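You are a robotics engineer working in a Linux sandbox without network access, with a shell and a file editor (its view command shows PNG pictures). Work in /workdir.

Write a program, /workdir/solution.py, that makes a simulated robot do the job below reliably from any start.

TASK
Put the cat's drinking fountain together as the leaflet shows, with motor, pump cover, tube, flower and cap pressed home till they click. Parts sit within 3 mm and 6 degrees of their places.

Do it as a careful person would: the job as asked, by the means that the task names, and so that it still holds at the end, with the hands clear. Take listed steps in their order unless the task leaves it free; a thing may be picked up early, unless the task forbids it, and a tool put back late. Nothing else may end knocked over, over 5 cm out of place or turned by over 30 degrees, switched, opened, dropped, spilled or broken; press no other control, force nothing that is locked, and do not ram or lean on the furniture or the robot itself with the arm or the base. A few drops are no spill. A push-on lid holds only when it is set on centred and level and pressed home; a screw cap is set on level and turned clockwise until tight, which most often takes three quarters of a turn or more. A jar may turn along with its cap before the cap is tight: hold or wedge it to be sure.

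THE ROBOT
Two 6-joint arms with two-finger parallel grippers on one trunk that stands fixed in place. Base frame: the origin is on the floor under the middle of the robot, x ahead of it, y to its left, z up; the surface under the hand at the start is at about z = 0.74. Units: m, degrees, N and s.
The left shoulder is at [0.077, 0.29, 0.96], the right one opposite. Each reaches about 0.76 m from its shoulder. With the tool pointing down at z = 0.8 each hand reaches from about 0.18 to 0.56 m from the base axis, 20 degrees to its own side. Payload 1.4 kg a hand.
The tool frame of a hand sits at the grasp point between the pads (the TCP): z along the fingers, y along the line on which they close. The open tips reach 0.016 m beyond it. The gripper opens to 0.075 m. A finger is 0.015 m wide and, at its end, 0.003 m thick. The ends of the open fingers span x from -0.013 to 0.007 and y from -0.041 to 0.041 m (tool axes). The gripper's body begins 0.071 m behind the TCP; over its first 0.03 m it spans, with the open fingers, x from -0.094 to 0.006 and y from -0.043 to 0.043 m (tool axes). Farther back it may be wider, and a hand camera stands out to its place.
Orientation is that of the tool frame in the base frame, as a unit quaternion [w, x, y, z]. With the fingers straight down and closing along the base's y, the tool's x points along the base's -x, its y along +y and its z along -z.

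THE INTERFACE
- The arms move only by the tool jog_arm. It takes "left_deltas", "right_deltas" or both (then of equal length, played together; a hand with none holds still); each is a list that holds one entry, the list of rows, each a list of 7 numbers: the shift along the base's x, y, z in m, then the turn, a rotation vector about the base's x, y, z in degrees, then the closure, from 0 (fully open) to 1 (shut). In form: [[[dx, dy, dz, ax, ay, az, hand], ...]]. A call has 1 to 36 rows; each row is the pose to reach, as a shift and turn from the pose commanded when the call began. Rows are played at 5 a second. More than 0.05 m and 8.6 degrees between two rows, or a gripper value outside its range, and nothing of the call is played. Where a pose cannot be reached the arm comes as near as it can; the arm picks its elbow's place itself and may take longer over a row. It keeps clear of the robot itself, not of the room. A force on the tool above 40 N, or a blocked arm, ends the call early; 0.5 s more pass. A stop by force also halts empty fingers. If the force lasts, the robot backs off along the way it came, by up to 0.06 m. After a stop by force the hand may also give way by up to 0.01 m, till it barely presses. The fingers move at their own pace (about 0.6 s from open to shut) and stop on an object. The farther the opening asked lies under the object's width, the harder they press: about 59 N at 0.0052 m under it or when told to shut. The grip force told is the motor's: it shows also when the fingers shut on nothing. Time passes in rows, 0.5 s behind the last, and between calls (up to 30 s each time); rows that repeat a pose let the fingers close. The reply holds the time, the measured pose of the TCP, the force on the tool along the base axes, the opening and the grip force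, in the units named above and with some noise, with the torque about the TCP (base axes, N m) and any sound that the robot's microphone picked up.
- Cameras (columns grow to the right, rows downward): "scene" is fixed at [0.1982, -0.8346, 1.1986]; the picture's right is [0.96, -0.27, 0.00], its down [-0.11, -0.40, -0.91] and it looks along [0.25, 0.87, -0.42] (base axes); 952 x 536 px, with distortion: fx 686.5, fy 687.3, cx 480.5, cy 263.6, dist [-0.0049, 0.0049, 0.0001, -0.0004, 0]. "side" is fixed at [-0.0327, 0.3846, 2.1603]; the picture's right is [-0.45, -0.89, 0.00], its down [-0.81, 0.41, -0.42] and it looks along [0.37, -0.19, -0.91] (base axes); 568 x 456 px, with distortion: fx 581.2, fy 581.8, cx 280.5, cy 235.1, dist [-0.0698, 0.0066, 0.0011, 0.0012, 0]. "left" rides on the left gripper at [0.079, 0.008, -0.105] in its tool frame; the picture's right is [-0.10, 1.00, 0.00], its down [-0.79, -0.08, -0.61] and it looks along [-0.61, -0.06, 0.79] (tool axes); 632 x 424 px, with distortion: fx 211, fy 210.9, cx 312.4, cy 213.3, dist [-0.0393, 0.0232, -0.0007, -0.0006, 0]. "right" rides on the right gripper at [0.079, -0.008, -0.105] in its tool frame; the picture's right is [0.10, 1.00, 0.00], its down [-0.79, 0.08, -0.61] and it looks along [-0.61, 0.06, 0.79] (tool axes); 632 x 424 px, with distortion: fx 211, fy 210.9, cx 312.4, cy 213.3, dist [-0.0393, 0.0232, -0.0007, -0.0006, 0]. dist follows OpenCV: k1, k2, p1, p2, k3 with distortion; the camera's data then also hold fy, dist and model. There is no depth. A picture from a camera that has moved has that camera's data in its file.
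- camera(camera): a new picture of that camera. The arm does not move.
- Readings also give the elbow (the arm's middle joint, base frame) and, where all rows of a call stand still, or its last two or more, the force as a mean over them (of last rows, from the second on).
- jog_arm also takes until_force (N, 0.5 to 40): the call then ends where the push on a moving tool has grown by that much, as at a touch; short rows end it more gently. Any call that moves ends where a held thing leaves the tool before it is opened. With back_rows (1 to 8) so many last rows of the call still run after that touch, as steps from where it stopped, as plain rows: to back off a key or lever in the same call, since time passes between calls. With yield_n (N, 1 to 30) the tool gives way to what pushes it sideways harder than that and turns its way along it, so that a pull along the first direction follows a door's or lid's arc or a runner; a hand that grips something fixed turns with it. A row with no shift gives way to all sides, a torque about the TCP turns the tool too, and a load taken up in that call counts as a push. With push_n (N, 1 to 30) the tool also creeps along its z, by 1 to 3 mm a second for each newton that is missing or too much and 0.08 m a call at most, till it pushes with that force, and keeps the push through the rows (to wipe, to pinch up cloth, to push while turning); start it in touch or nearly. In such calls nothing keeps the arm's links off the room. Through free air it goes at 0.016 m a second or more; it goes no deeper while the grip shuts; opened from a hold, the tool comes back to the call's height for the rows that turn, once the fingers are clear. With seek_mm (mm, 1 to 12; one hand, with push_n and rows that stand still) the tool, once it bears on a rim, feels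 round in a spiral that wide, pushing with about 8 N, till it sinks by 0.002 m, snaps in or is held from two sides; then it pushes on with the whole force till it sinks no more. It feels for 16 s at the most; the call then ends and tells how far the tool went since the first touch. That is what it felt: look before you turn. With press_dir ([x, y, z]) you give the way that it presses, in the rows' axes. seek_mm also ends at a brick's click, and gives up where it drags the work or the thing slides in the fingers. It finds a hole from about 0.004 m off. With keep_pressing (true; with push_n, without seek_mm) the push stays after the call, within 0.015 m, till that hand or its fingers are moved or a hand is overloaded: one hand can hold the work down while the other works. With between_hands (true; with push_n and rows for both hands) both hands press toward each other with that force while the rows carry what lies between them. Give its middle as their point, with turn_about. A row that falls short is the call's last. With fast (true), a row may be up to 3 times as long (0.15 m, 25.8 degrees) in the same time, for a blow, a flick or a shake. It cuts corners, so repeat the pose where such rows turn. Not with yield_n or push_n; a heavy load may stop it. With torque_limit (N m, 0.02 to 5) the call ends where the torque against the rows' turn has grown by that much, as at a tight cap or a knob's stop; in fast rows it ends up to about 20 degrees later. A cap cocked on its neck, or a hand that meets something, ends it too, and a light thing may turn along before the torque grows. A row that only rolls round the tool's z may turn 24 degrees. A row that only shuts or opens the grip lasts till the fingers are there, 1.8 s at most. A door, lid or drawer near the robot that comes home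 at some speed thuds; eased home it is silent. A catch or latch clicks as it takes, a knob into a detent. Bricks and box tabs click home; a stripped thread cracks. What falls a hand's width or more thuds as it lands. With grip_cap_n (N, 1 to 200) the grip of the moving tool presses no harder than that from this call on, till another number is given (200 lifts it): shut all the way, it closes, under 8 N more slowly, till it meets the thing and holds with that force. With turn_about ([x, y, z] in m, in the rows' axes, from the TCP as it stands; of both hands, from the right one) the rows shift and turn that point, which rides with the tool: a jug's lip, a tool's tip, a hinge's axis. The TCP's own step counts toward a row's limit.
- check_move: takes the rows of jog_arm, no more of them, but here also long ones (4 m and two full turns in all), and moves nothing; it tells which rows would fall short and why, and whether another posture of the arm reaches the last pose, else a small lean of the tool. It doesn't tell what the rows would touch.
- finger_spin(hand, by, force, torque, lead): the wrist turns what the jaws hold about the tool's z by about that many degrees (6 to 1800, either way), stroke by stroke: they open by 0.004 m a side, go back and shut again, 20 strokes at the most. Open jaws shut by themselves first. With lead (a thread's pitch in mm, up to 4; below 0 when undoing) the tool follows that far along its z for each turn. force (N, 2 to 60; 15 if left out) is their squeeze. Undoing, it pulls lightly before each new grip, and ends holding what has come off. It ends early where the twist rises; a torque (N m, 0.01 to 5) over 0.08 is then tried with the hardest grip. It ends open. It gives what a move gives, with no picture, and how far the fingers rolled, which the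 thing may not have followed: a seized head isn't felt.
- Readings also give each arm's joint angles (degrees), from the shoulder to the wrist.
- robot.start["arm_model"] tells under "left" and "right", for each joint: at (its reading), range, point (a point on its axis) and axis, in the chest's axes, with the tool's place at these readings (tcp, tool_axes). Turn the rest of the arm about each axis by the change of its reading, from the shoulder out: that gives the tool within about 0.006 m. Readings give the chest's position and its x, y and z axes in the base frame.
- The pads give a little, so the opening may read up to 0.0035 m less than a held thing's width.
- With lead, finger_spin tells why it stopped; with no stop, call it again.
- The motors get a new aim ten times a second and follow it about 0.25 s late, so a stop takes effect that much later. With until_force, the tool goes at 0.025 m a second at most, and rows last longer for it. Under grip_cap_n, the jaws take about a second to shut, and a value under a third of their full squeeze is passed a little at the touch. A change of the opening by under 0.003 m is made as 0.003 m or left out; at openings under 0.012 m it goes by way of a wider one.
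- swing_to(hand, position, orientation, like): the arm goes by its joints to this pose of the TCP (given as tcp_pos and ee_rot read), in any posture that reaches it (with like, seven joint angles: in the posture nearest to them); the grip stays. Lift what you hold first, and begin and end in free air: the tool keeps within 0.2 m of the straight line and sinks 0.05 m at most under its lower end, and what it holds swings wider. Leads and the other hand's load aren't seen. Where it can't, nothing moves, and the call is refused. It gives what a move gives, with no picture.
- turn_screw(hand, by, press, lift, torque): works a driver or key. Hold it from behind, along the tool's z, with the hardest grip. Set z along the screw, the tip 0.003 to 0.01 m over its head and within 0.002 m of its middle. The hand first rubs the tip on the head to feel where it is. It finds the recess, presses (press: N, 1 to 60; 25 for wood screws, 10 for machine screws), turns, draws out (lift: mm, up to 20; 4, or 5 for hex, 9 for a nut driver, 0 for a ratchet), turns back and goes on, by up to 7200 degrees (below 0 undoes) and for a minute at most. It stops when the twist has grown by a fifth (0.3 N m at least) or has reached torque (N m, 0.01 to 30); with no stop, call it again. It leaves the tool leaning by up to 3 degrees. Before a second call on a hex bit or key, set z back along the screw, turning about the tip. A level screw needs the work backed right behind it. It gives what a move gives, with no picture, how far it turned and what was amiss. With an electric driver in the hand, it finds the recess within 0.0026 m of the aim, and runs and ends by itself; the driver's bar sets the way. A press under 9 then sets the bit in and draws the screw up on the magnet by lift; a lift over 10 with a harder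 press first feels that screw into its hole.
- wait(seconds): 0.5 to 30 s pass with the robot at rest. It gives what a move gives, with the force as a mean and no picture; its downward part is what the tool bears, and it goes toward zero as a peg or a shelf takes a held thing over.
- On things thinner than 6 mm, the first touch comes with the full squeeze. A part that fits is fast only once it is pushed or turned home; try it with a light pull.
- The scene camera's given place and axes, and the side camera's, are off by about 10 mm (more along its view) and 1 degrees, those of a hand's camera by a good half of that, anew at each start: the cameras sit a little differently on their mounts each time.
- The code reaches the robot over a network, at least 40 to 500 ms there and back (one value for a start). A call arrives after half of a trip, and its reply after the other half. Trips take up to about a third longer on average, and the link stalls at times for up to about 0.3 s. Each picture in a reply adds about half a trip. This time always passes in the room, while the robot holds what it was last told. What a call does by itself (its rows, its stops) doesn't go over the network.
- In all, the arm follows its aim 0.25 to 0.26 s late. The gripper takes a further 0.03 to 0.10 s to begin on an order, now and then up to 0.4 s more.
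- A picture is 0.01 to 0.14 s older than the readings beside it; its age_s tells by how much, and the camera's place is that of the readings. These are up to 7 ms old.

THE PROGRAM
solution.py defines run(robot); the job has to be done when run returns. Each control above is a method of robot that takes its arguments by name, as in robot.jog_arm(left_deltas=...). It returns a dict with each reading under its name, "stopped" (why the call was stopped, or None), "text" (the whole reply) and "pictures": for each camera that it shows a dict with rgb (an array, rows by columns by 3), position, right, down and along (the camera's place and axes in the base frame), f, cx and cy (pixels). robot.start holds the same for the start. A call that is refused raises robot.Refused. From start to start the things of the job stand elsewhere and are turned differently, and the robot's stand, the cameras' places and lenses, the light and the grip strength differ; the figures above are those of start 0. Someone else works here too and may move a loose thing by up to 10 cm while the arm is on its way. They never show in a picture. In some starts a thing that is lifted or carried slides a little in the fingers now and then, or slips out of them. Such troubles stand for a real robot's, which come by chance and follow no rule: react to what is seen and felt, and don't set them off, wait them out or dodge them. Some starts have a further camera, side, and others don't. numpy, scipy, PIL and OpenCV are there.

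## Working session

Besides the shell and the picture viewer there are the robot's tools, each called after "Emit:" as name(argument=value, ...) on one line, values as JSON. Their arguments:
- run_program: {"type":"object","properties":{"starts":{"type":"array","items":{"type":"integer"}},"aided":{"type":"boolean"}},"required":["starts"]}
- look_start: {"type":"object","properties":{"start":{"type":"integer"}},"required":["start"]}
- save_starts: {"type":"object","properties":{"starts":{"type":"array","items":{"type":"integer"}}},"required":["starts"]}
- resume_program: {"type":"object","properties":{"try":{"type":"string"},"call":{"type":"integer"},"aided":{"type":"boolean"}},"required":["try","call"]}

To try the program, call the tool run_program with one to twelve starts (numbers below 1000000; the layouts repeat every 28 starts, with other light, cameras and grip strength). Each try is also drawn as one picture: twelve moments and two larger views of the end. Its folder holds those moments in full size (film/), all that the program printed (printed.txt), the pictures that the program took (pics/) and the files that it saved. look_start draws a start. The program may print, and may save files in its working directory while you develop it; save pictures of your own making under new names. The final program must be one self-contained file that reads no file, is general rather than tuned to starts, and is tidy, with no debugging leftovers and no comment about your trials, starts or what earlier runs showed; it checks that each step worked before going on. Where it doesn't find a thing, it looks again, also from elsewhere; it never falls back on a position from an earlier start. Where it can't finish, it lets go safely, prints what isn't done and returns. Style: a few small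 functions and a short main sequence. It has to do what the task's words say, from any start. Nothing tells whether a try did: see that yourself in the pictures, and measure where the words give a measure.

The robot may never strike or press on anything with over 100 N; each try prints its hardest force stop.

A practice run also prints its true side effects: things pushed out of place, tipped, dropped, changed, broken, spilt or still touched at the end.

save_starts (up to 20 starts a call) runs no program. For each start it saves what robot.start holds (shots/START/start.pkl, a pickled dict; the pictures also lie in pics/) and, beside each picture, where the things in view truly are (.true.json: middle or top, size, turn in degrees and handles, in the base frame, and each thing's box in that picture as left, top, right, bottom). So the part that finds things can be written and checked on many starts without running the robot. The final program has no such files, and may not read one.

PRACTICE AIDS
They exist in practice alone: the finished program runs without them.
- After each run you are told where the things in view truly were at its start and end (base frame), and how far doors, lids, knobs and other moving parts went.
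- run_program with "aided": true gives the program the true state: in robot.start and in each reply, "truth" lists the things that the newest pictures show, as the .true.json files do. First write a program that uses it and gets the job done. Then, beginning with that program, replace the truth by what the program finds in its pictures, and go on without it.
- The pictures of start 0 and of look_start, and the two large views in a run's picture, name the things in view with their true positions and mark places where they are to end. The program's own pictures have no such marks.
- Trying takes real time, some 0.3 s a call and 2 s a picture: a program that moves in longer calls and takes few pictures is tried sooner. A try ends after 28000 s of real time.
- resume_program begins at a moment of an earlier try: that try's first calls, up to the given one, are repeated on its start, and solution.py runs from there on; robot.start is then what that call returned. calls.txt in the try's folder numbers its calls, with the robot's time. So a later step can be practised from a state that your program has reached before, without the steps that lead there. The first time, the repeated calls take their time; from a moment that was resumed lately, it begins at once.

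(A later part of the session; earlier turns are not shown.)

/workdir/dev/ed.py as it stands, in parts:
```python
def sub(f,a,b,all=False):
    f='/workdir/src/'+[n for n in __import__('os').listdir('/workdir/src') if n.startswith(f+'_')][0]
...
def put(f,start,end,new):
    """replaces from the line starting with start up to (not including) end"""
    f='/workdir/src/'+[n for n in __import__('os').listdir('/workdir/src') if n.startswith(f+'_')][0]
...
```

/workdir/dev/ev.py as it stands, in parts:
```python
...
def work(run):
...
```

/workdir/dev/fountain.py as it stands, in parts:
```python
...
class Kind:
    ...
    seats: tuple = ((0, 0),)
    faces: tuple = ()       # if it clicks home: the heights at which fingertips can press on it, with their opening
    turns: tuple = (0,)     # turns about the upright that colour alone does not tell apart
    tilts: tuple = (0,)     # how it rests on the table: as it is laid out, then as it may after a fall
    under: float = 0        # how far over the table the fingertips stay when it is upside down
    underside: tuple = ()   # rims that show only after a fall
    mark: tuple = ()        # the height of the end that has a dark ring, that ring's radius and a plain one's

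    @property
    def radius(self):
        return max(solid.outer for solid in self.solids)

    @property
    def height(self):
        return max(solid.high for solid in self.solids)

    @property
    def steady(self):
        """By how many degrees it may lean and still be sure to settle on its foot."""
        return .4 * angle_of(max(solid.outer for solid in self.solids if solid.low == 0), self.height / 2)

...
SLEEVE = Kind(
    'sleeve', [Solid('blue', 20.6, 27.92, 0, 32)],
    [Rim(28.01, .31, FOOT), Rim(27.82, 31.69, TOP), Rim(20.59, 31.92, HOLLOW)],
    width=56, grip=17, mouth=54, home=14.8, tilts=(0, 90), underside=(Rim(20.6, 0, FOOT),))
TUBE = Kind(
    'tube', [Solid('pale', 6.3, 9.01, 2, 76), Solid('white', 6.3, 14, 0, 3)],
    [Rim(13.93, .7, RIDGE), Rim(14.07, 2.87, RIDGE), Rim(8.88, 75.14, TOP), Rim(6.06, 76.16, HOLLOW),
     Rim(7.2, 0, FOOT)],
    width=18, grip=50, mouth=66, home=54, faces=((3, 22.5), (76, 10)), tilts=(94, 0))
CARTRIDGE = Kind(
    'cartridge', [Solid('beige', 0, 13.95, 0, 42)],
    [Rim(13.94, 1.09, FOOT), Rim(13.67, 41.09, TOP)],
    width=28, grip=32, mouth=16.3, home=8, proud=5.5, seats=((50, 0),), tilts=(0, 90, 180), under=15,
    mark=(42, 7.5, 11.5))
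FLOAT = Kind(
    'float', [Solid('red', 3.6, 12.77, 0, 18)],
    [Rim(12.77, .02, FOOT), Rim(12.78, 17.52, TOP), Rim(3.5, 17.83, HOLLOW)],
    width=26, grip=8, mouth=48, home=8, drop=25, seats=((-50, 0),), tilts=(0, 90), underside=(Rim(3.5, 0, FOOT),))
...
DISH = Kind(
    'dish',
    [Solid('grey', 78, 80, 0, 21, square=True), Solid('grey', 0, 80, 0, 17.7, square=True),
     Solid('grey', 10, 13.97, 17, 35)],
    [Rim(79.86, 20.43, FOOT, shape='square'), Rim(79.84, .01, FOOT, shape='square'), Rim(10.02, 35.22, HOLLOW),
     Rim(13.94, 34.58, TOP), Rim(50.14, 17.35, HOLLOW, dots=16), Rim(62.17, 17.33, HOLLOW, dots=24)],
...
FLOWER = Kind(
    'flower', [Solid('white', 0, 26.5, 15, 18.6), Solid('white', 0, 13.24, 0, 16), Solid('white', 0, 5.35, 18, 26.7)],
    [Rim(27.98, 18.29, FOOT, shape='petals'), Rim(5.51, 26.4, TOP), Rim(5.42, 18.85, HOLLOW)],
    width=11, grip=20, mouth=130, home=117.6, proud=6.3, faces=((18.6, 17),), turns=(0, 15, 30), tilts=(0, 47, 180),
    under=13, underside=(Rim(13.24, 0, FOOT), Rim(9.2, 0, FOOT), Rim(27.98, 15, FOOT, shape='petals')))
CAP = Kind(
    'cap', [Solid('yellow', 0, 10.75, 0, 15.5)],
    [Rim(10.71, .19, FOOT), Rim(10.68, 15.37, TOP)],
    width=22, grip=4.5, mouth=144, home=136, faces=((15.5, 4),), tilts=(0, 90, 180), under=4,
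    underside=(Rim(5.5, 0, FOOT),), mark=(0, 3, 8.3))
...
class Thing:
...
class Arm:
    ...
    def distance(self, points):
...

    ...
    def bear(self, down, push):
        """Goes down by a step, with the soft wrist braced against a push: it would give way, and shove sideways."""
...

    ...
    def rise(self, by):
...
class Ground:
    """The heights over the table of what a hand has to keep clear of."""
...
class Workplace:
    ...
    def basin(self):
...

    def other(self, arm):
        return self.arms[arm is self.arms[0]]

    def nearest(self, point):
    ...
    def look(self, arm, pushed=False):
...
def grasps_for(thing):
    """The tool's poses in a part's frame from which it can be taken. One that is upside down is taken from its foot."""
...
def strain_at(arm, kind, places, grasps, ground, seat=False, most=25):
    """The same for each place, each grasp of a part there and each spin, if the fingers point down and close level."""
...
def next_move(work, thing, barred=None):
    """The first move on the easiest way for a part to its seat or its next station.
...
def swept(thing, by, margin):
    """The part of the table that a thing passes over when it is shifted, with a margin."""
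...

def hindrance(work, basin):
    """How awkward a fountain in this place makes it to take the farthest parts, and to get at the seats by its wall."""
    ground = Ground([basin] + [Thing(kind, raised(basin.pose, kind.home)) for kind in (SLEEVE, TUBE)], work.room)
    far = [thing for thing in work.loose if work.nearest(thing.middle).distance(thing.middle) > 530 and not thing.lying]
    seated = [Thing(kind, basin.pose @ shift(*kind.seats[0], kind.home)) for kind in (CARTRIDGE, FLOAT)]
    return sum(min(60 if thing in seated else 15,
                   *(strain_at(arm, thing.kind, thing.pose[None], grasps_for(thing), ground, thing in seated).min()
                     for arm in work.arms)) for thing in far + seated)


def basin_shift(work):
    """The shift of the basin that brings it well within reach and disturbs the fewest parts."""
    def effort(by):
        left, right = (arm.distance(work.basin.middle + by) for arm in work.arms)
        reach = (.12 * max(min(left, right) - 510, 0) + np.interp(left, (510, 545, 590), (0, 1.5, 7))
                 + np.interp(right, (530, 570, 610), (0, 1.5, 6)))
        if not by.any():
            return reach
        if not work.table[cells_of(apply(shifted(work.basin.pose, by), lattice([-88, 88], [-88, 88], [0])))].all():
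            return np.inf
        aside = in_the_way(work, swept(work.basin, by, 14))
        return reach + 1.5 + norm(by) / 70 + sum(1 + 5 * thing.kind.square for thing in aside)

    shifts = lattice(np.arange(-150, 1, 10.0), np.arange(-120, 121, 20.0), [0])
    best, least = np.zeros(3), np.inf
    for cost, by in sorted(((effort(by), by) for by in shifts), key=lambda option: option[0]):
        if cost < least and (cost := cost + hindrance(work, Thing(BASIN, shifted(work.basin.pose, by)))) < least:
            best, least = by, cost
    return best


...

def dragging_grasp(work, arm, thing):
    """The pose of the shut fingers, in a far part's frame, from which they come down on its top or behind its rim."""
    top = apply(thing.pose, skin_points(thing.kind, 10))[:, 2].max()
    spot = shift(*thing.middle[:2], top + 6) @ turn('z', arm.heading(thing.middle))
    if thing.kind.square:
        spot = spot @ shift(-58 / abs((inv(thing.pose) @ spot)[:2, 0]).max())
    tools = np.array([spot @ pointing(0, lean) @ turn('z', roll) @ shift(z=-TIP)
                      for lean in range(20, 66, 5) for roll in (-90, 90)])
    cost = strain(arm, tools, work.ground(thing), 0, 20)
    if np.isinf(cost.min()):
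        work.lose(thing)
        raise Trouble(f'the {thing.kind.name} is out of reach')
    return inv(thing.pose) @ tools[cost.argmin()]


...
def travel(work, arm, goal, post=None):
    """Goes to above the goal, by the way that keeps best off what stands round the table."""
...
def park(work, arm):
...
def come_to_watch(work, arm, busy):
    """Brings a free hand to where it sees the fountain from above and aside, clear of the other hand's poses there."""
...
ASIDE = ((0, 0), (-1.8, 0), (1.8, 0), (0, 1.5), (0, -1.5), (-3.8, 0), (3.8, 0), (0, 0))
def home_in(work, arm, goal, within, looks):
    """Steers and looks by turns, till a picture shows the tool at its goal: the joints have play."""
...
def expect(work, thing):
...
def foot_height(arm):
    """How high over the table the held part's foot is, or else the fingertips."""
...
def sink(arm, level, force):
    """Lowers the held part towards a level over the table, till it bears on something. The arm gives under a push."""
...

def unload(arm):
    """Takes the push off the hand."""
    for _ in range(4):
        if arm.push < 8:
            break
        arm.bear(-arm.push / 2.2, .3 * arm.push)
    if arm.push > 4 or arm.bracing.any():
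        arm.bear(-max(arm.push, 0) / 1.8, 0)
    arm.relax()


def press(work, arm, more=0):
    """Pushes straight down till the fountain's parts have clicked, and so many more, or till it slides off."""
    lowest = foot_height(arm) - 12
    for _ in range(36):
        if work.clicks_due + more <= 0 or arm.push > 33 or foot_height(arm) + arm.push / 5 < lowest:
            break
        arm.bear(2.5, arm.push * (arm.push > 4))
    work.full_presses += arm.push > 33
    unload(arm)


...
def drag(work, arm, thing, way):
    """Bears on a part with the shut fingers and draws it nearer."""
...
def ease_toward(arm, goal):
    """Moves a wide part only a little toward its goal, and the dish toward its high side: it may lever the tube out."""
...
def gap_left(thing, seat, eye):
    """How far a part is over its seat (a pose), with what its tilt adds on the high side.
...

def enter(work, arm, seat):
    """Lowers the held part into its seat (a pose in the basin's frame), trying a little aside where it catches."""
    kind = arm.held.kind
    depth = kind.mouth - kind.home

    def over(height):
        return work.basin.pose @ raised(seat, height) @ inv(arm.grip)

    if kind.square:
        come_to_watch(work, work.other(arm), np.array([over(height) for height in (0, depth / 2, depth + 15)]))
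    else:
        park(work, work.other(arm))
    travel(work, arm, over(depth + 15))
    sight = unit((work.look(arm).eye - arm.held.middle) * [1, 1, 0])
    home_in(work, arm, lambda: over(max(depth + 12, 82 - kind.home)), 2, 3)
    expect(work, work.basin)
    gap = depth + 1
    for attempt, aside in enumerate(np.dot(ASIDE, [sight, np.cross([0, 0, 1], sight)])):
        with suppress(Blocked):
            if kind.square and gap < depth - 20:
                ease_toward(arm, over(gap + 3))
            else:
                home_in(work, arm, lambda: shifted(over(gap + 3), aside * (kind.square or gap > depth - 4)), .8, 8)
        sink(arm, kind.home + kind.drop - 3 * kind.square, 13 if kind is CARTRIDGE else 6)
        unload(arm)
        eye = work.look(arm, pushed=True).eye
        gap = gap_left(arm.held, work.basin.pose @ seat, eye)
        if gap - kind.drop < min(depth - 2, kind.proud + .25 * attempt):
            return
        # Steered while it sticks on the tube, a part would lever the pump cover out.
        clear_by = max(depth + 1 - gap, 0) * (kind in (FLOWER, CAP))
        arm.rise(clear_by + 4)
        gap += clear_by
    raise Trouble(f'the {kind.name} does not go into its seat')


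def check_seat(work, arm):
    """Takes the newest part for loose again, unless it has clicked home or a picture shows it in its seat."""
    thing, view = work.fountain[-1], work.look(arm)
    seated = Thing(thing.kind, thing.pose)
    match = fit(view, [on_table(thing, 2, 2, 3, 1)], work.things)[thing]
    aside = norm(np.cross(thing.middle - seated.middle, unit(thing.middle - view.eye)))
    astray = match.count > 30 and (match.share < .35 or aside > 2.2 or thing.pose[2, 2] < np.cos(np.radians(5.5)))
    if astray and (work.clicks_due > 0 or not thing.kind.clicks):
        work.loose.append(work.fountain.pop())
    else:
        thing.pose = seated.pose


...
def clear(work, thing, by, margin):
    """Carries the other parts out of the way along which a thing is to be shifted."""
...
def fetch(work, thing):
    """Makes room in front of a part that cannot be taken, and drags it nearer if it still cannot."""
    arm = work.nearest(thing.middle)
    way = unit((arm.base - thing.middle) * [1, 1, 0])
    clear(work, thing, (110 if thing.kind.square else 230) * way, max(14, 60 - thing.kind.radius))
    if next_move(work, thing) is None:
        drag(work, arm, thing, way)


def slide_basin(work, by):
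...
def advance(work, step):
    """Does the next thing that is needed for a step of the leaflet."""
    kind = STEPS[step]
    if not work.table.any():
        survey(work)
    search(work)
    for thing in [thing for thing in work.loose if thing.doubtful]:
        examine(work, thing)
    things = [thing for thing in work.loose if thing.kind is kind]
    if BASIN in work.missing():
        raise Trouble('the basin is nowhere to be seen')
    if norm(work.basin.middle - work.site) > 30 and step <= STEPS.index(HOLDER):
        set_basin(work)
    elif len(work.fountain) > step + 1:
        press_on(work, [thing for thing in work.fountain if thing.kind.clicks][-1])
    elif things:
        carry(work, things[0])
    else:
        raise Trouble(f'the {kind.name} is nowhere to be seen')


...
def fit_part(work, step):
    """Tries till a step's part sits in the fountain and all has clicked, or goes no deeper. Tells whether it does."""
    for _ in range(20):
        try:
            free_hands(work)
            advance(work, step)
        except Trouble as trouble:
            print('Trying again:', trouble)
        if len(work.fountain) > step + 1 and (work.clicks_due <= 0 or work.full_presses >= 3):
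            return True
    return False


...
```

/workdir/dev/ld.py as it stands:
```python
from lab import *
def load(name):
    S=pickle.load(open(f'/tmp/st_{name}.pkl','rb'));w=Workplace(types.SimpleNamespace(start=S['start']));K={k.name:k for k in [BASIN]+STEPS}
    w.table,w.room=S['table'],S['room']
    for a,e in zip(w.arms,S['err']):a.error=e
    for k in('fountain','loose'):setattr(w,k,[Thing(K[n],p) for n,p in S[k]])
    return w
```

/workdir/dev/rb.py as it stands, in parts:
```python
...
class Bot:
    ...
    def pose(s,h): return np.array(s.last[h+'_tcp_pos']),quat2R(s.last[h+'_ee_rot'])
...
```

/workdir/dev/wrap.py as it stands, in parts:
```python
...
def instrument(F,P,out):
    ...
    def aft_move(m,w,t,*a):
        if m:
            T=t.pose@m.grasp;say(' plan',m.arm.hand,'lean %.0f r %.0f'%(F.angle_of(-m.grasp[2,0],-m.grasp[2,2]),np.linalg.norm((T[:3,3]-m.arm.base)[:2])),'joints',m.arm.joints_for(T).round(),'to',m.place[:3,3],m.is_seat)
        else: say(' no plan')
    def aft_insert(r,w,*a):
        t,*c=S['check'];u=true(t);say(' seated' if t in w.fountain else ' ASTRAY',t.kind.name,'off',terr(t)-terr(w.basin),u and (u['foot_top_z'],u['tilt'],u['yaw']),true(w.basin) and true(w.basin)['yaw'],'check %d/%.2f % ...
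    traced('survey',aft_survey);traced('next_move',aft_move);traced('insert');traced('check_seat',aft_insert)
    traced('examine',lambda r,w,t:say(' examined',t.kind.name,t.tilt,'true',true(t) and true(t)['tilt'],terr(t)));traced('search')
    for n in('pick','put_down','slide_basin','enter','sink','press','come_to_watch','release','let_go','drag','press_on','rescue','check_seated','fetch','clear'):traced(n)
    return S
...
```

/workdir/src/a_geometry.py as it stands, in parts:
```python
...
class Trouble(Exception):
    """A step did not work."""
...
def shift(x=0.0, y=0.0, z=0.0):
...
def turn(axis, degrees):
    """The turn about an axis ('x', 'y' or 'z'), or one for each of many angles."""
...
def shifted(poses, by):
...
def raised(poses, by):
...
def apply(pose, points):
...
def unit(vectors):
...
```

```bash
cd /workdir/dev; cat stub.py; cat exp.py | head -60; cat ed.py; cat pre.py; cat same.py; cat ../src/a_geometry.py | head -60
```

```text
import sys
sys.path.insert(0,'/workdir/dev')
import wrap
def run(robot): wrap.main(robot)
# practice only: turns parts over after the survey, to see and to try how the program rights them
import numpy as np,os
def tip(F,work,thing,tilts,final):
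    gf=F.grasps_for
    st,of=F.stations,F.opening_for;kind=thing.kind
    F.stations=lambda w,t,g,b:F.raised(F.free_places(w,t,g,tilts),8)
    try:
        for _ in range(3):
            m=F.next_move(work,thing,False)
            if m is None:raise F.Trouble('no way to tip')
            F.pick(work,m.arm,thing,m.grasp);last=abs(m.place[2,2]-thing.pose[2,2])>.3
            if last and kind in(F.FLOWER,F.COVER,F.ROTOR):F.opening_for=lambda *a:75
            F.put_down(work,m.arm,m.place[None])
            if last:return
    finally:F.stations,F.opening_for=st,of
def upset(F,work,kind,stages):
    thing=min((t for t in work.loose if t.kind is kind),key=lambda t:work.nearest(t.middle).distance(t.middle))
    try:
        for tilts in stages:tip(F,work,thing,tilts,tilts is stages[-1])
    except F.Trouble as e:
        print('upset',kind.name,e);F.free_hands(work)
    return thing
def photos(F,work,thing):
    arm=work.nearest(thing.middle);lean=np.clip((arm.distance(thing.middle)-400)/8,0,25)
    for roll,back,h in((-50,25,830),(50,25,830),(0,0,820),(0,30,940)):
        try:
            F.go(work,arm,F.shift(*thing.middle[:2],755)@F.pointing(arm.heading(thing.middle),lean)@F.turn('z',roll)@F.shift(back,0,755-h));arm.set_fingers(75)
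            work.match(arm.view())
        except F.Trouble as e:print('photo',e)
SIDE,OVER=(78,90),(160,180)
def gather(F,P):
    work=F.Workplace(P);F.survey(work);F.search(work)
    plan=[(F.CAP,[SIDE]),(F.CAP,[OVER]),(F.MOTOR,[SIDE]),(F.MOTOR,[OVER]),(F.COVER,[SIDE]),(F.COVER,[(130,145,170)]),(F.FILTER,[SIDE]),(F.FLOWER,[(50,70)]),(F.FLOWER,[(110,130)]),(F.ROTOR,[(60,74)]),(F.ROTOR,[(165,180)]),(F.CARTRIDGE,[SIDE]),(F.SLEEVE,[SIDE]),(F.FLOAT,[SIDE])]
    for kind,stages in plan:
        if kind in [t.kind for t in work.loose]:photos(F,work,upset(F,work,kind,stages))
    for v in F.tour(work,F.product(work.arms,F.SECOND_TOUR)):pass
def stock(F,work):
    F.free_hands(work);F.search(work)
    for t in [t for t in work.loose if t.doubtful]:F.examine(work,t)
def truth(F,P,kind):
    import wrap
    return [(u['tilt'],[round(1000*x) for x in u['centre']]) for u in P.truth if wrap.NAMES.get(u['name'])==kind.name and (u['tilt']>3 or kind is not F.FILTER)]
def righting(F,P):
    work=F.Workplace(P);F.survey(work);F.search(work);n=int(os.getcwd().split('start')[-1])
    A=[(F.CAP,[SIDE,OVER]),(F.MOTOR,[SIDE,OVER]),(F.COVER,[SIDE,(130,145,170)]),(F.FILTER,[SIDE,OVER]),(F.ROTOR,[(60,74)])]
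    B=[(F.CARTRIDGE,[SIDE,OVER]),(F.FLOWER,[(50,70)]),(F.SLEEVE,[SIDE]),(F.FLOAT,[SIDE]),(F.ROTOR,[(60,74),(165,180)]),(F.FLOWER,[(50,70),(110,130)])]
    A=[(F.FLOWER,[(84,92)]),(F.TUBE,[(0,)]),(F.ROTOR,[(74,),(150,165,180)]),(F.FLOWER,[(84,92),(130,150,170)])];B=A[::-1]
    for kind,stages in (A,B)[n%2]:
        try:
            for tilts in stages:
                stock(F,work)
                if kind not in [t.kind for t in work.loose]:break
                thing=min((t for t in work.loose if t.kind is kind),key=lambda t:work.nearest(t.middle).distance(t.middle)-1000*(t.tilt>0))
                try:tip(F,work,thing,tilts,0)
                except F.Trouble as e:print('upset',kind.name,e);F.free_hands(work)
                if thing in work.loose:work.lose(thing)
        except F.Trouble as e:print('prep',e)
        said=[];n0=P.n
        for k in range(12):
            try:
def sub(f,a,b,all=False):
    f='/workdir/src/'+[n for n in __import__('os').listdir('/workdir/src') if n.startswith(f+'_')][0]
    s=open(f).read();assert a in s,(f,a);assert all or s.count(a)==1,(f,a,s.count(a));open(f,'w').write(s.replace(a,b))
def put(f,start,end,new):
    """replaces from the line starting with start up to (not including) end"""
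    f='/workdir/src/'+[n for n in __import__('os').listdir('/workdir/src') if n.startswith(f+'_')][0]
    s=open(f).read();i=s.index(start);j=s.index(end,i+1) if end else len(s);open(f,'w').write(s[:i]+new+s[j:])
# pre-flight: the wrapper and the program on a logged run, as far as its calls stay the same
import lab,wrap,os,sys
os.makedirs('/tmp/pre',exist_ok=True);os.chdir('/tmp/pre')
try:wrap.main(None,'/workdir/runs/%s/log.pkl'%sys.argv[1],int(sys.argv[2]))
except wrap.End as e:print('end',e)
print(open('trace.txt').read()[-400:])
# replays logged runs and tells whether the program would make the same calls
from lab import *
import wrap
from multiprocessing import Pool
def job(run):
    class P(wrap.Proxy):
        def __getattr__(s,name):
            def call(**kw):
                s.n+=1;e=next(s.old,None)
                if e is None or e[0]!=name or set(kw)!=set(e[1]):raise wrap.End('differs at %d'%s.n)
                for k in kw:
                    if k.endswith('deltas') and (np.shape(kw[k])!=np.shape(e[1][k]) or abs(np.array(kw[k])-e[1][k]).max()>2e-4):raise wrap.End('rows differ at %d'%s.n)
                return e[2]
            return call
    p=P(None,'/workdir/runs/%s/log.pkl'%run,None,None)
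    try:F.run(p)
    except wrap.End as e:return run,str(e)
    return run,'same',p.n
if __name__=='__main__':
    for r in Pool(2).imap(job,sys.argv[1:]):print(*r)
"""Put the cat's drinking fountain together, step by step as its leaflet shows.

The hand cameras find each part by colour and outline. The arms' readings are some millimetres
off, so every grasp and every insertion is aimed from pictures that show the part together with
the fingers or with its seat. Lengths are in millimetres and poses are 4 x 4 matrices.
"""
import re
from collections import namedtuple
from contextlib import suppress
from dataclasses import dataclass
from functools import cache
from itertools import product

import cv2
import numpy as np
from numpy.linalg import inv, norm
from scipy import ndimage
from scipy.optimize import least_squares
from scipy.spatial.distance import cdist
from scipy.spatial.transform import Rotation

TABLE = 740.0


class Trouble(Exception):
    """A step did not work."""


class Blocked(Trouble):
    """A hand has met something on its way."""


class Moved(Trouble):
    """A thing is elsewhere than was planned for."""


# ---------------------------------------------------------------- poses

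def shift(x=0.0, y=0.0, z=0.0):
    pose = np.eye(4)
    pose[:3, 3] = x, y, z
    return pose


def turn(axis, degrees):
    """The turn about an axis ('x', 'y' or 'z'), or one for each of many angles."""
    angle = np.radians(degrees)
    i, j = {'x': (1, 2), 'y': (2, 0), 'z': (0, 1)}[axis]
    pose = np.tile(np.eye(4), np.shape(angle) + (1, 1))
    pose[..., i, i] = pose[..., j, j] = np.cos(angle)
    pose[..., j, i], pose[..., i, j] = np.sin(angle), -np.sin(angle)
    return pose


def twist(step):
    """The pose that is shifted by step[:3] and turned by step[3:] (a rotation vector, degrees)."""
    pose = shift(*step[:3])
    pose[:3, :3] = Rotation.from_rotvec(step[3:], degrees=True).as_matrix()
    return pose
```

```bash
cd /workdir; cp -r src src_bak8; cd dev; cat > e1.py <<'EOF'
from ed import *
sub('j','''def unload(arm):''','''def touch_down(arm, level):
    """Lowers the held part in small steps towards a level over the table, till it barely touches something."""
    free = np.clip(arm.push, 0, 2)
    for _ in range(12):
        if foot_height(arm) < level - 2.5 or arm.push - free > 2.3:
            break
        arm.bear(2.5, 0)


def unload(arm):''')
sub('j','foot_height(arm) + arm.push / 5 < lowest','foot_height(arm) + arm.push / 2 < lowest')
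put('j','def enter(work, arm, seat):','def check_seat','''def enter(work, arm, seat):
    """Lowers the held part into its seat (a pose in the basin's frame), trying a little aside where it catches.

    What catches on the tube's top may lever the pump cover out, so such parts are first tried with a light touch.
    """
    kind, due = arm.held.kind, work.clicks_due
    depth, on_tube = kind.mouth - kind.home, kind in (FLOWER, CAP)

    def over(height):
        return work.basin.pose @ raised(seat, height) @ inv(arm.grip)

    if kind.square:
        come_to_watch(work, work.other(arm), np.array([over(height) for height in (0, depth / 2, depth + 15)]))
    else:
        park(work, work.other(arm))
    travel(work, arm, over(depth + 15))
    sight = unit((work.look(arm).eye - arm.held.middle) * [1, 1, 0])
    home_in(work, arm, lambda: over(max(depth + 12, 82 - kind.home)), 2, 3)
    expect(work, work.basin)
    gap, asides = depth + 1, np.dot(ASIDE, [sight, np.cross([0, 0, 1], sight)])
    for lightly, (attempt, aside) in product([True] * on_tube + [False], enumerate(asides)):
        with suppress(Blocked):
            if kind.square and gap < depth - 20:
                ease_toward(arm, over(gap + 3))
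            else:
                home_in(work, arm, lambda: shifted(over(gap + 3), aside * (kind.square or gap > depth - 4)), .8, 8)
        if lightly:
            touch_down(arm, kind.home)
        else:
            sink(arm, kind.home + kind.drop - 3 * kind.square, 13 if kind is CARTRIDGE else 6)
        unload(arm)
        eye = work.look(arm, pushed=True).eye
        gap, popped = gap_left(arm.held, work.basin.pose @ seat, eye), kind is FLOWER and work.clicks_due > due
        if gap - kind.drop < min(depth - 2, kind.proud + .25 * attempt) and not popped:
            return
        clear_by = max(depth + 1 - gap, 0) * on_tube
        arm.rise(clear_by + 4 + 3 * on_tube)
        gap += clear_by
        if popped:
            raise Trouble('a part under the flower has come loose')
    raise Trouble(f'the {kind.name} does not go into its seat')


''')
sub('k','''    elif len(work.fountain) > step + 1:
        press_on''','''    elif work.wants_pressing:
        press_on''')
sub('k','''if len(work.fountain) > step + 1 and (work.clicks_due <= 0 or work.full_presses >= 3):''','''if len(work.fountain) > step + 1 and not work.wants_pressing:''')
sub('h','''    def other(self, arm):''','''    @property
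    def wants_pressing(self):
        return self.clicks_due > 0 and self.full_presses < 3

    def other(self, arm):''')
put('i','def hindrance(work, basin):','def basin_shift','''def ease_of(work, thing, places, ground, seat=False):
    """How awkward it is, with the better arm, to grip a part in each of these places."""
    return np.min([strain_at(arm, thing.kind, places, grasps_for(thing), ground, seat) for arm in work.arms], (0, 2, 3))


def hindrance(work, basin):
    """How awkward a fountain about here makes it to take the farthest parts, and to get at the seats by its wall."""
    tube, sleeve, dish = (Thing(kind, raised(basin.pose, kind.home)) for kind in (TUBE, SLEEVE, DISH))
    begun = Ground([basin, tube, sleeve], work.room)
    grown = Ground([Thing(DISH, shifted(dish.pose, [15, aside, 0])) for aside in (-15, 15)] + [basin, tube], work.room)
    far = [thing for thing in work.loose if work.nearest(thing.middle).distance(thing.middle) > 530 and not thing.lying]
    seated = [Thing(kind, basin.pose @ shift(*kind.seats[0], kind.home)) for kind in (CARTRIDGE, FLOAT)]
    return (sum(min(ease_of(work, thing, thing.pose[None], grown)[0], 15) for thing in far)
            + sum(min(ease_of(work, thing, thing.pose[None], begun, True)[0], 60) for thing in seated))


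''')
sub('i','''def dragging_grasp(work, arm, thing):''','''def dragging_way(work, thing, way):
    """The direction in which a far part is best drawn: the given one, or more aside where the fountain is near."""
    turns = np.arange(-75, 76, 25)
    ways, fountain = apply(turn('z', turns), way[None])[:, 0], swept(work.basin, 0, 20)
    places = shifted(np.tile(thing.pose, (len(ways), 1, 1)), 60 * ways)
    cost = ease_of(work, thing, places, Ground(work.fountain, work.room)).clip(max=25) + abs(turns) / 15
    return ways[np.argmin(cost + [(swept(thing, 100 * way, 0) & (fountain | ~work.table)).sum() / 5 for way in ways])]


def dragging_grasp(work, arm, thing):''')
sub('k','''    if next_move(work, thing) is None:
        drag(work, arm, thing, way)''','''    if next_move(work, thing) is None:
        way = dragging_way(work, thing, way)
        clear(work, thing, 80 * way, 14)
        drag(work, arm, thing, way)''')
EOF
python e1.py; python -c "import lab"; python lint.py; sed -n 60,110p ../src/a_geometry.py
```

```text
unused ['_', '__init__', 'run']
undefined []
long function rim_points 30
long function fit 46
long function next_move 33
long function enter 40
local edges {'eye'}
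long function match 29
2075 lines; [0, 0, 0, 0]


def step_between(start, end):
    """The shift and the turn (a rotation vector, degrees) that lead from one pose to another."""
    rotation = Rotation.from_matrix(end[:3, :3] @ start[:3, :3].T)
    return np.r_[end[:3, 3] - start[:3, 3], rotation.as_rotvec(degrees=True)]


def shifted(poses, by):
    poses = np.array(poses)
    poses[..., :3, 3] += by
    return poses


def raised(poses, by):
    return shifted(poses, [0, 0, by])


def stepped(pose, step):
    """The pose after a shift and a turn about its own origin, both in the base frame."""
    result = shifted(pose, step[:3])
    result[:3, :3] = twist(step)[:3, :3] @ pose[:3, :3]
    return result


def apply(pose, points):
    return points @ np.swapaxes(pose[..., :3, :3], -1, -2) + (pose[:3, 3] if pose.ndim == 2 else pose[..., None, :3, 3])


def unit(vectors):
    return vectors / (norm(vectors, axis=-1, keepdims=True) + 1e-12)


def lattice(xs, ys, zs):
    return np.stack(np.meshgrid(xs, ys, zs), -1).reshape(-1, 3)


def at_level(eye, points, level):
    """Where the lines of sight from an eye through the points meet a level."""
    return eye + (points - eye) * (level - eye[2]) / (points[..., 2:] - eye[2])


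def angle_of(y, x):
    return np.degrees(np.arctan2(y, x))


def pointing(heading, lean):
    """The tool's orientation: fingers down, leaning forward along a heading, closing level."""
    return turn('z', heading) @ turn('y', 180.0 - np.asarray(lean))
```

```bash
cd /workdir/dev; export PYTHONPATH=.:$PYTHONPATH; cat > h2.py <<'EOF'
from ld import *
import time
np.set_printoptions(precision=1,suppress=True,linewidth=200)
w=load('038_start136_20');t0=time.process_time();print(basin_shift(w),time.process_time()-t0)
w=load('038_start136_672');f=[t for t in w.loose if t.kind is FILTER][0];a=w.arms[0]
for k in range(3):
    way=dragging_way(w,f,unit((a.base-f.middle)*[1,1,0]));g=dragging_grasp(w,a,f);print(way*10)
    f.pose=shifted(f.pose,50*way);m=next_move(w,f);print(f.middle,m and (m.arm.hand,m.is_seat))
    if m:break
EOF
timeout 300 python h2.py; sed -i 's/o+=.DRAG%.0f.%np.degrees(np.arccos(-T\[2,2\]));t.pose=shifted(t.pose,100\*way)/w2=dragging_way(w,t,way);o+="DRAG%.0f@%.0f"%(np.degrees(np.arccos(-T[2,2])),np.degrees(np.arcsin(np.cross(way,w2)[2])));t.pose=shifted(t.pose,55*w2)/' t11.py; grep -c dragging_way t11.py; (timeout 560 python t11.py $(seq 0 13) > /tmp/a1.txt & timeout 560 python t11.py $(seq 14 27) > /tmp/a2.txt; wait); cat /tmp/a1.txt /tmp/a2.txt > /tmp/t11_c.txt; diff <(sed 's/^\([0-9]*\) [0-9]*s/\1/' /tmp/t11_c.txt) /tmp/t11_b.txt | cut -c1-200; cut -d' ' -f2 /tmp/t11_c.txt | tr '\n' ' '
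```

```text
[-100.   20.    0.] 13.097439304
[-3.3  9.4  0. ]
[630.7 124.1 748. ] ('left', True)
1
1,5c1,5
< 0 [-70. -20.] [474, 511] tube:l95r-45l15/l10c3 idge:r20 dish:r20/l15c0top ower:r20/l15c0 cap:r20/l15c0
< 1 [-130.   20.] [551, 458] (idge r10) tube:l100r-45r15/r10c3 idge:r15 dish:r20/r15c0top ower:r15/r15c0 cap:r15/r15c0
< 2 [-110.   20.] [499, 482] (idge r10) tube:l-45l15/l10c1 idge:r15 dish:r20/r15c0top ower:r15/r15c0 cap:r15/r15c0
< 3 [-120.    0.] [483, 530] tube:[loat l0][lter l0]DRAG30@0l120l-55l15/l10c3 idge:r15 lter:[dish r25]DRAG65@0r50l5 dish:r20/l15c0top ower:r25/l15c0 cap:r25/l15c0
< 4 [-110.  -20.] [529, 502] tube:l-60l20/r10c3 idge:r25l15 dish:r40r15/r15c0top ower:r15/r20c0 cap:r15/r20c0
---
> 0 [-60. -20.] [483, 519] tube:l85r-45l15/l10c3 idge:r15 dish:r20/l15c0top ower:r20/l15c0 cap:r20/l15c0
> 1 [-120.   80.] [520, 498] (idge r10) tube:l95l-55l20/r10c3 idge:r15 dish:r20/r15c0top ower:r15/r15c0 cap:r15/r20c0
> 2 [-90.  40.] [503, 510] (idge r10) tube:l-45l15/l10c1 idge:r15 dish:r20/l15c0top ower:r20/l20c0 cap:r20/l20c0
> 3 [-120.    0.] [483, 530] tube:[loat l0][lter l0]DRAG30l110l-55l15/l10c3 idge:r15 lter:[dish r25]DRAG65r35l5 dish:r20/l15c0top ower:r25/l15c0 cap:r25/l15c0
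> 4 [-110.   20.] [506, 525] tube:l-60l15/l10c3 idge:r25l15 dish:r40r20/l20c0top ower:r20/l20c0 cap:r20/l20c0
9c9
< 8 [-120.   80.] [362, 531] tube:l100r-45l10/l5c3 idge:r20l20 dish:r30/l10c0top ower:r25/l10c0 cap:r25/l10c0
---
> 8 [-120.   40.] [382, 499] tube:l100r-45l10/l5c3 idge:r20 dish:r30/l10c0top ower:r15/l10c0 cap:r20/l10c0
11,12c11,12
< 10 [-110.   20.] [536, 555] tube:l110l-55l20/l20c4 idge:r20 lder:DRAG35@0l45l25 dish:r40/l25c0top ower:r25/l25c0 cap:r25/l25c0
< 11 [-110.    0.] [571, 447] tube:l-60r20/r5c3 idge:r15 dish:r50r10/r10c0top ower:r15/r15c0 cap:r10/r15c0
---
> 10 [-110.   60.] [516, 578] tube:l110l-55l20/l15c4 idge:r25 lder:DRAG35l30 dish:r40/l20c0top ower:r30/l20c0 cap:r30/l20c0
> 11 [-110.   60.] [530, 476] (idge l10) tube:l-60l20/r10c3 idge:r15 dish:r50r15/r15c0top ower:r15/r15c0 cap:r15/r15c0
15,16c15,16
< 14 [-120.    0.] [412, 535] tube:l95l-45l10/l5c3 idge:r15 dish:r20/l10c0top ower:r25/l10c0 cap:l20/l10c0
< 15 [-130.    0.] [495, 445] tube:r-55r10/r5c3 idge:r15 dish:r20/r10c0top ower:r10/r15c0 cap:r10/r15c0
---
> 14 [-110.  -20.] [430, 527] tube:l95l-55l10/l5c3 idge:r15 dish:r20/l10c0top ower:r20/l10c0 cap:r-5l10/l15c0
> 15 [-100.   20.] [505, 481] tube:r-45r15/l15c3 idge:r15 dish:r20/r15c0top ower:r15/r15c0 cap:r15/r15c0
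23c23
< 22 [-80.   0.] [476, 504] tube:l-60l10/l10c3 idge:r25 dish:r15/l15c0top ower:r20/l15c0 cap:r20/l15c0
---
> 22 [-40.   0.] [509, 535] tube:l-60l15/l15c3 idge:r25 dish:r20/l20c0top ower:r25/l20c0 cap:r25/l20c0
26c26
< 25 [-130.    0.] [504, 448] (idge r10) tube:l85r-45r10/r5c3 idge:r15 dish:r20/r10c0top ower:r10/r15c0 cap:r10/r15c0
---
> 25 [-90.   0.] [534, 481] (idge r10) tube:l100r-45r15/r10c3 idge:r15 dish:r20/r15c0top ower:r15/r15c0 cap:r15/r15c0
31s 22s 18s 52s 21s 17s 20s 17s 35s 24s 34s 32s 12s 12s 29s 22s 24s 13s 16s 27s 27s 31s 22s 19s 20s 24s 21s 23s 
```

```bash
cd /workdir/dev; export PYTHONPATH=.:$PYTHONPATH; sed -i "s/for n in('pick',/for n in('touch_down','pick',/" wrap.py; head -c 1500 mock.py; (timeout 500 python mock.py 0 3 2>&1 | tail -5 | cut -c1-200 & timeout 400 env PYTHONPATH=/workdir/dev:$PYTHONPATH python pre.py 038_start117 130 | tail -4 | cut -c1-200; wait)
```

```text
# logic-only dry run: ideal arm, no pictures
from t11 import *
import wrap,io,random
class R:
    Refused=RuntimeError
    def __init__(s,st):s.start=st;s.o={k:v for k,v in st.items() if k!='pictures'};s.o['text']='';s.w=None;s.depth=0
    def camera(s,camera):return dict(s.o,text='')
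    def jog_arm(s,**kw):
        h='left' if 'left_deltas' in kw else 'right';rows=np.array(kw[h+'_deltas'][0]);a=s.w.arms[h=='right'];assert len(rows)<=36
        d=np.diff(np.r_[np.zeros((1,7)),rows],axis=0);assert norm(d[:,:3],axis=1).max()<.05
        T=stepped(reading(s.o,h),rows[-1,:6]*[1000,1000,1000,1,1,1]);o=s.o=dict(s.o,text='',stopped=None)
        o[h+'_tcp_pos']=T[:3,3]/1000;o[h+'_ee_rot']=Rotation.from_matrix(T[:3,:3]).as_quat(scalar_first=True)
        tip=apply(T,np.array([0,0,PAD]));near=[t for t in s.w.things if norm(apply(t.pose,np.array([0,0,t.kind.grip+7]))-tip)<12]
        o[h+'_width']=max(75*(1-rows[-1,6]),a.held.kind.width-1.5 if a.held else near[0].kind.width-1.5 if near else 0)/1000
        st=__import__('inspect').stack(0)
        if any(f.function=='press' for f in st) and not any(f.function=='press_on' and f.frame.f_locals['thing'].kind is F.CARTRIDGE for f in st):o['text']='heard: snap'
        return o
def look(w,arm,pushed=False):
    w.seen=list(w.things);arm.held_share=1
    if arm.held:arm.held.pose=arm.tool@arm.grip
    return types.SimpleNamespace(eye=arm.tool[:3,3]+100)
for i in map(int,sys.argv[1:]):
    w=world(i);r=R(w.arms[0].robot.start);r.w=w;P=wrap.P#130   look l corr [ 0.3  0.1  0.5  0.   0.1 -0. ] held 0.67 relerr [-0.2  0.5 -0.7] foot 9.5/9 tilt 0.3/0 basi 378/77
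#130 PRESS  left 1
#131    jog l press [472.   44.1 778.8] lag [ 1.2 -0.9 -1.7] F 0.1 w 38.8 relerr [-0.2  0.5 -0.7] foot 9.5/9 tilt 0.3/0

The fountain is put together.
0 434 calls 40s
The fountain is put together.
3 482 calls 59s
```

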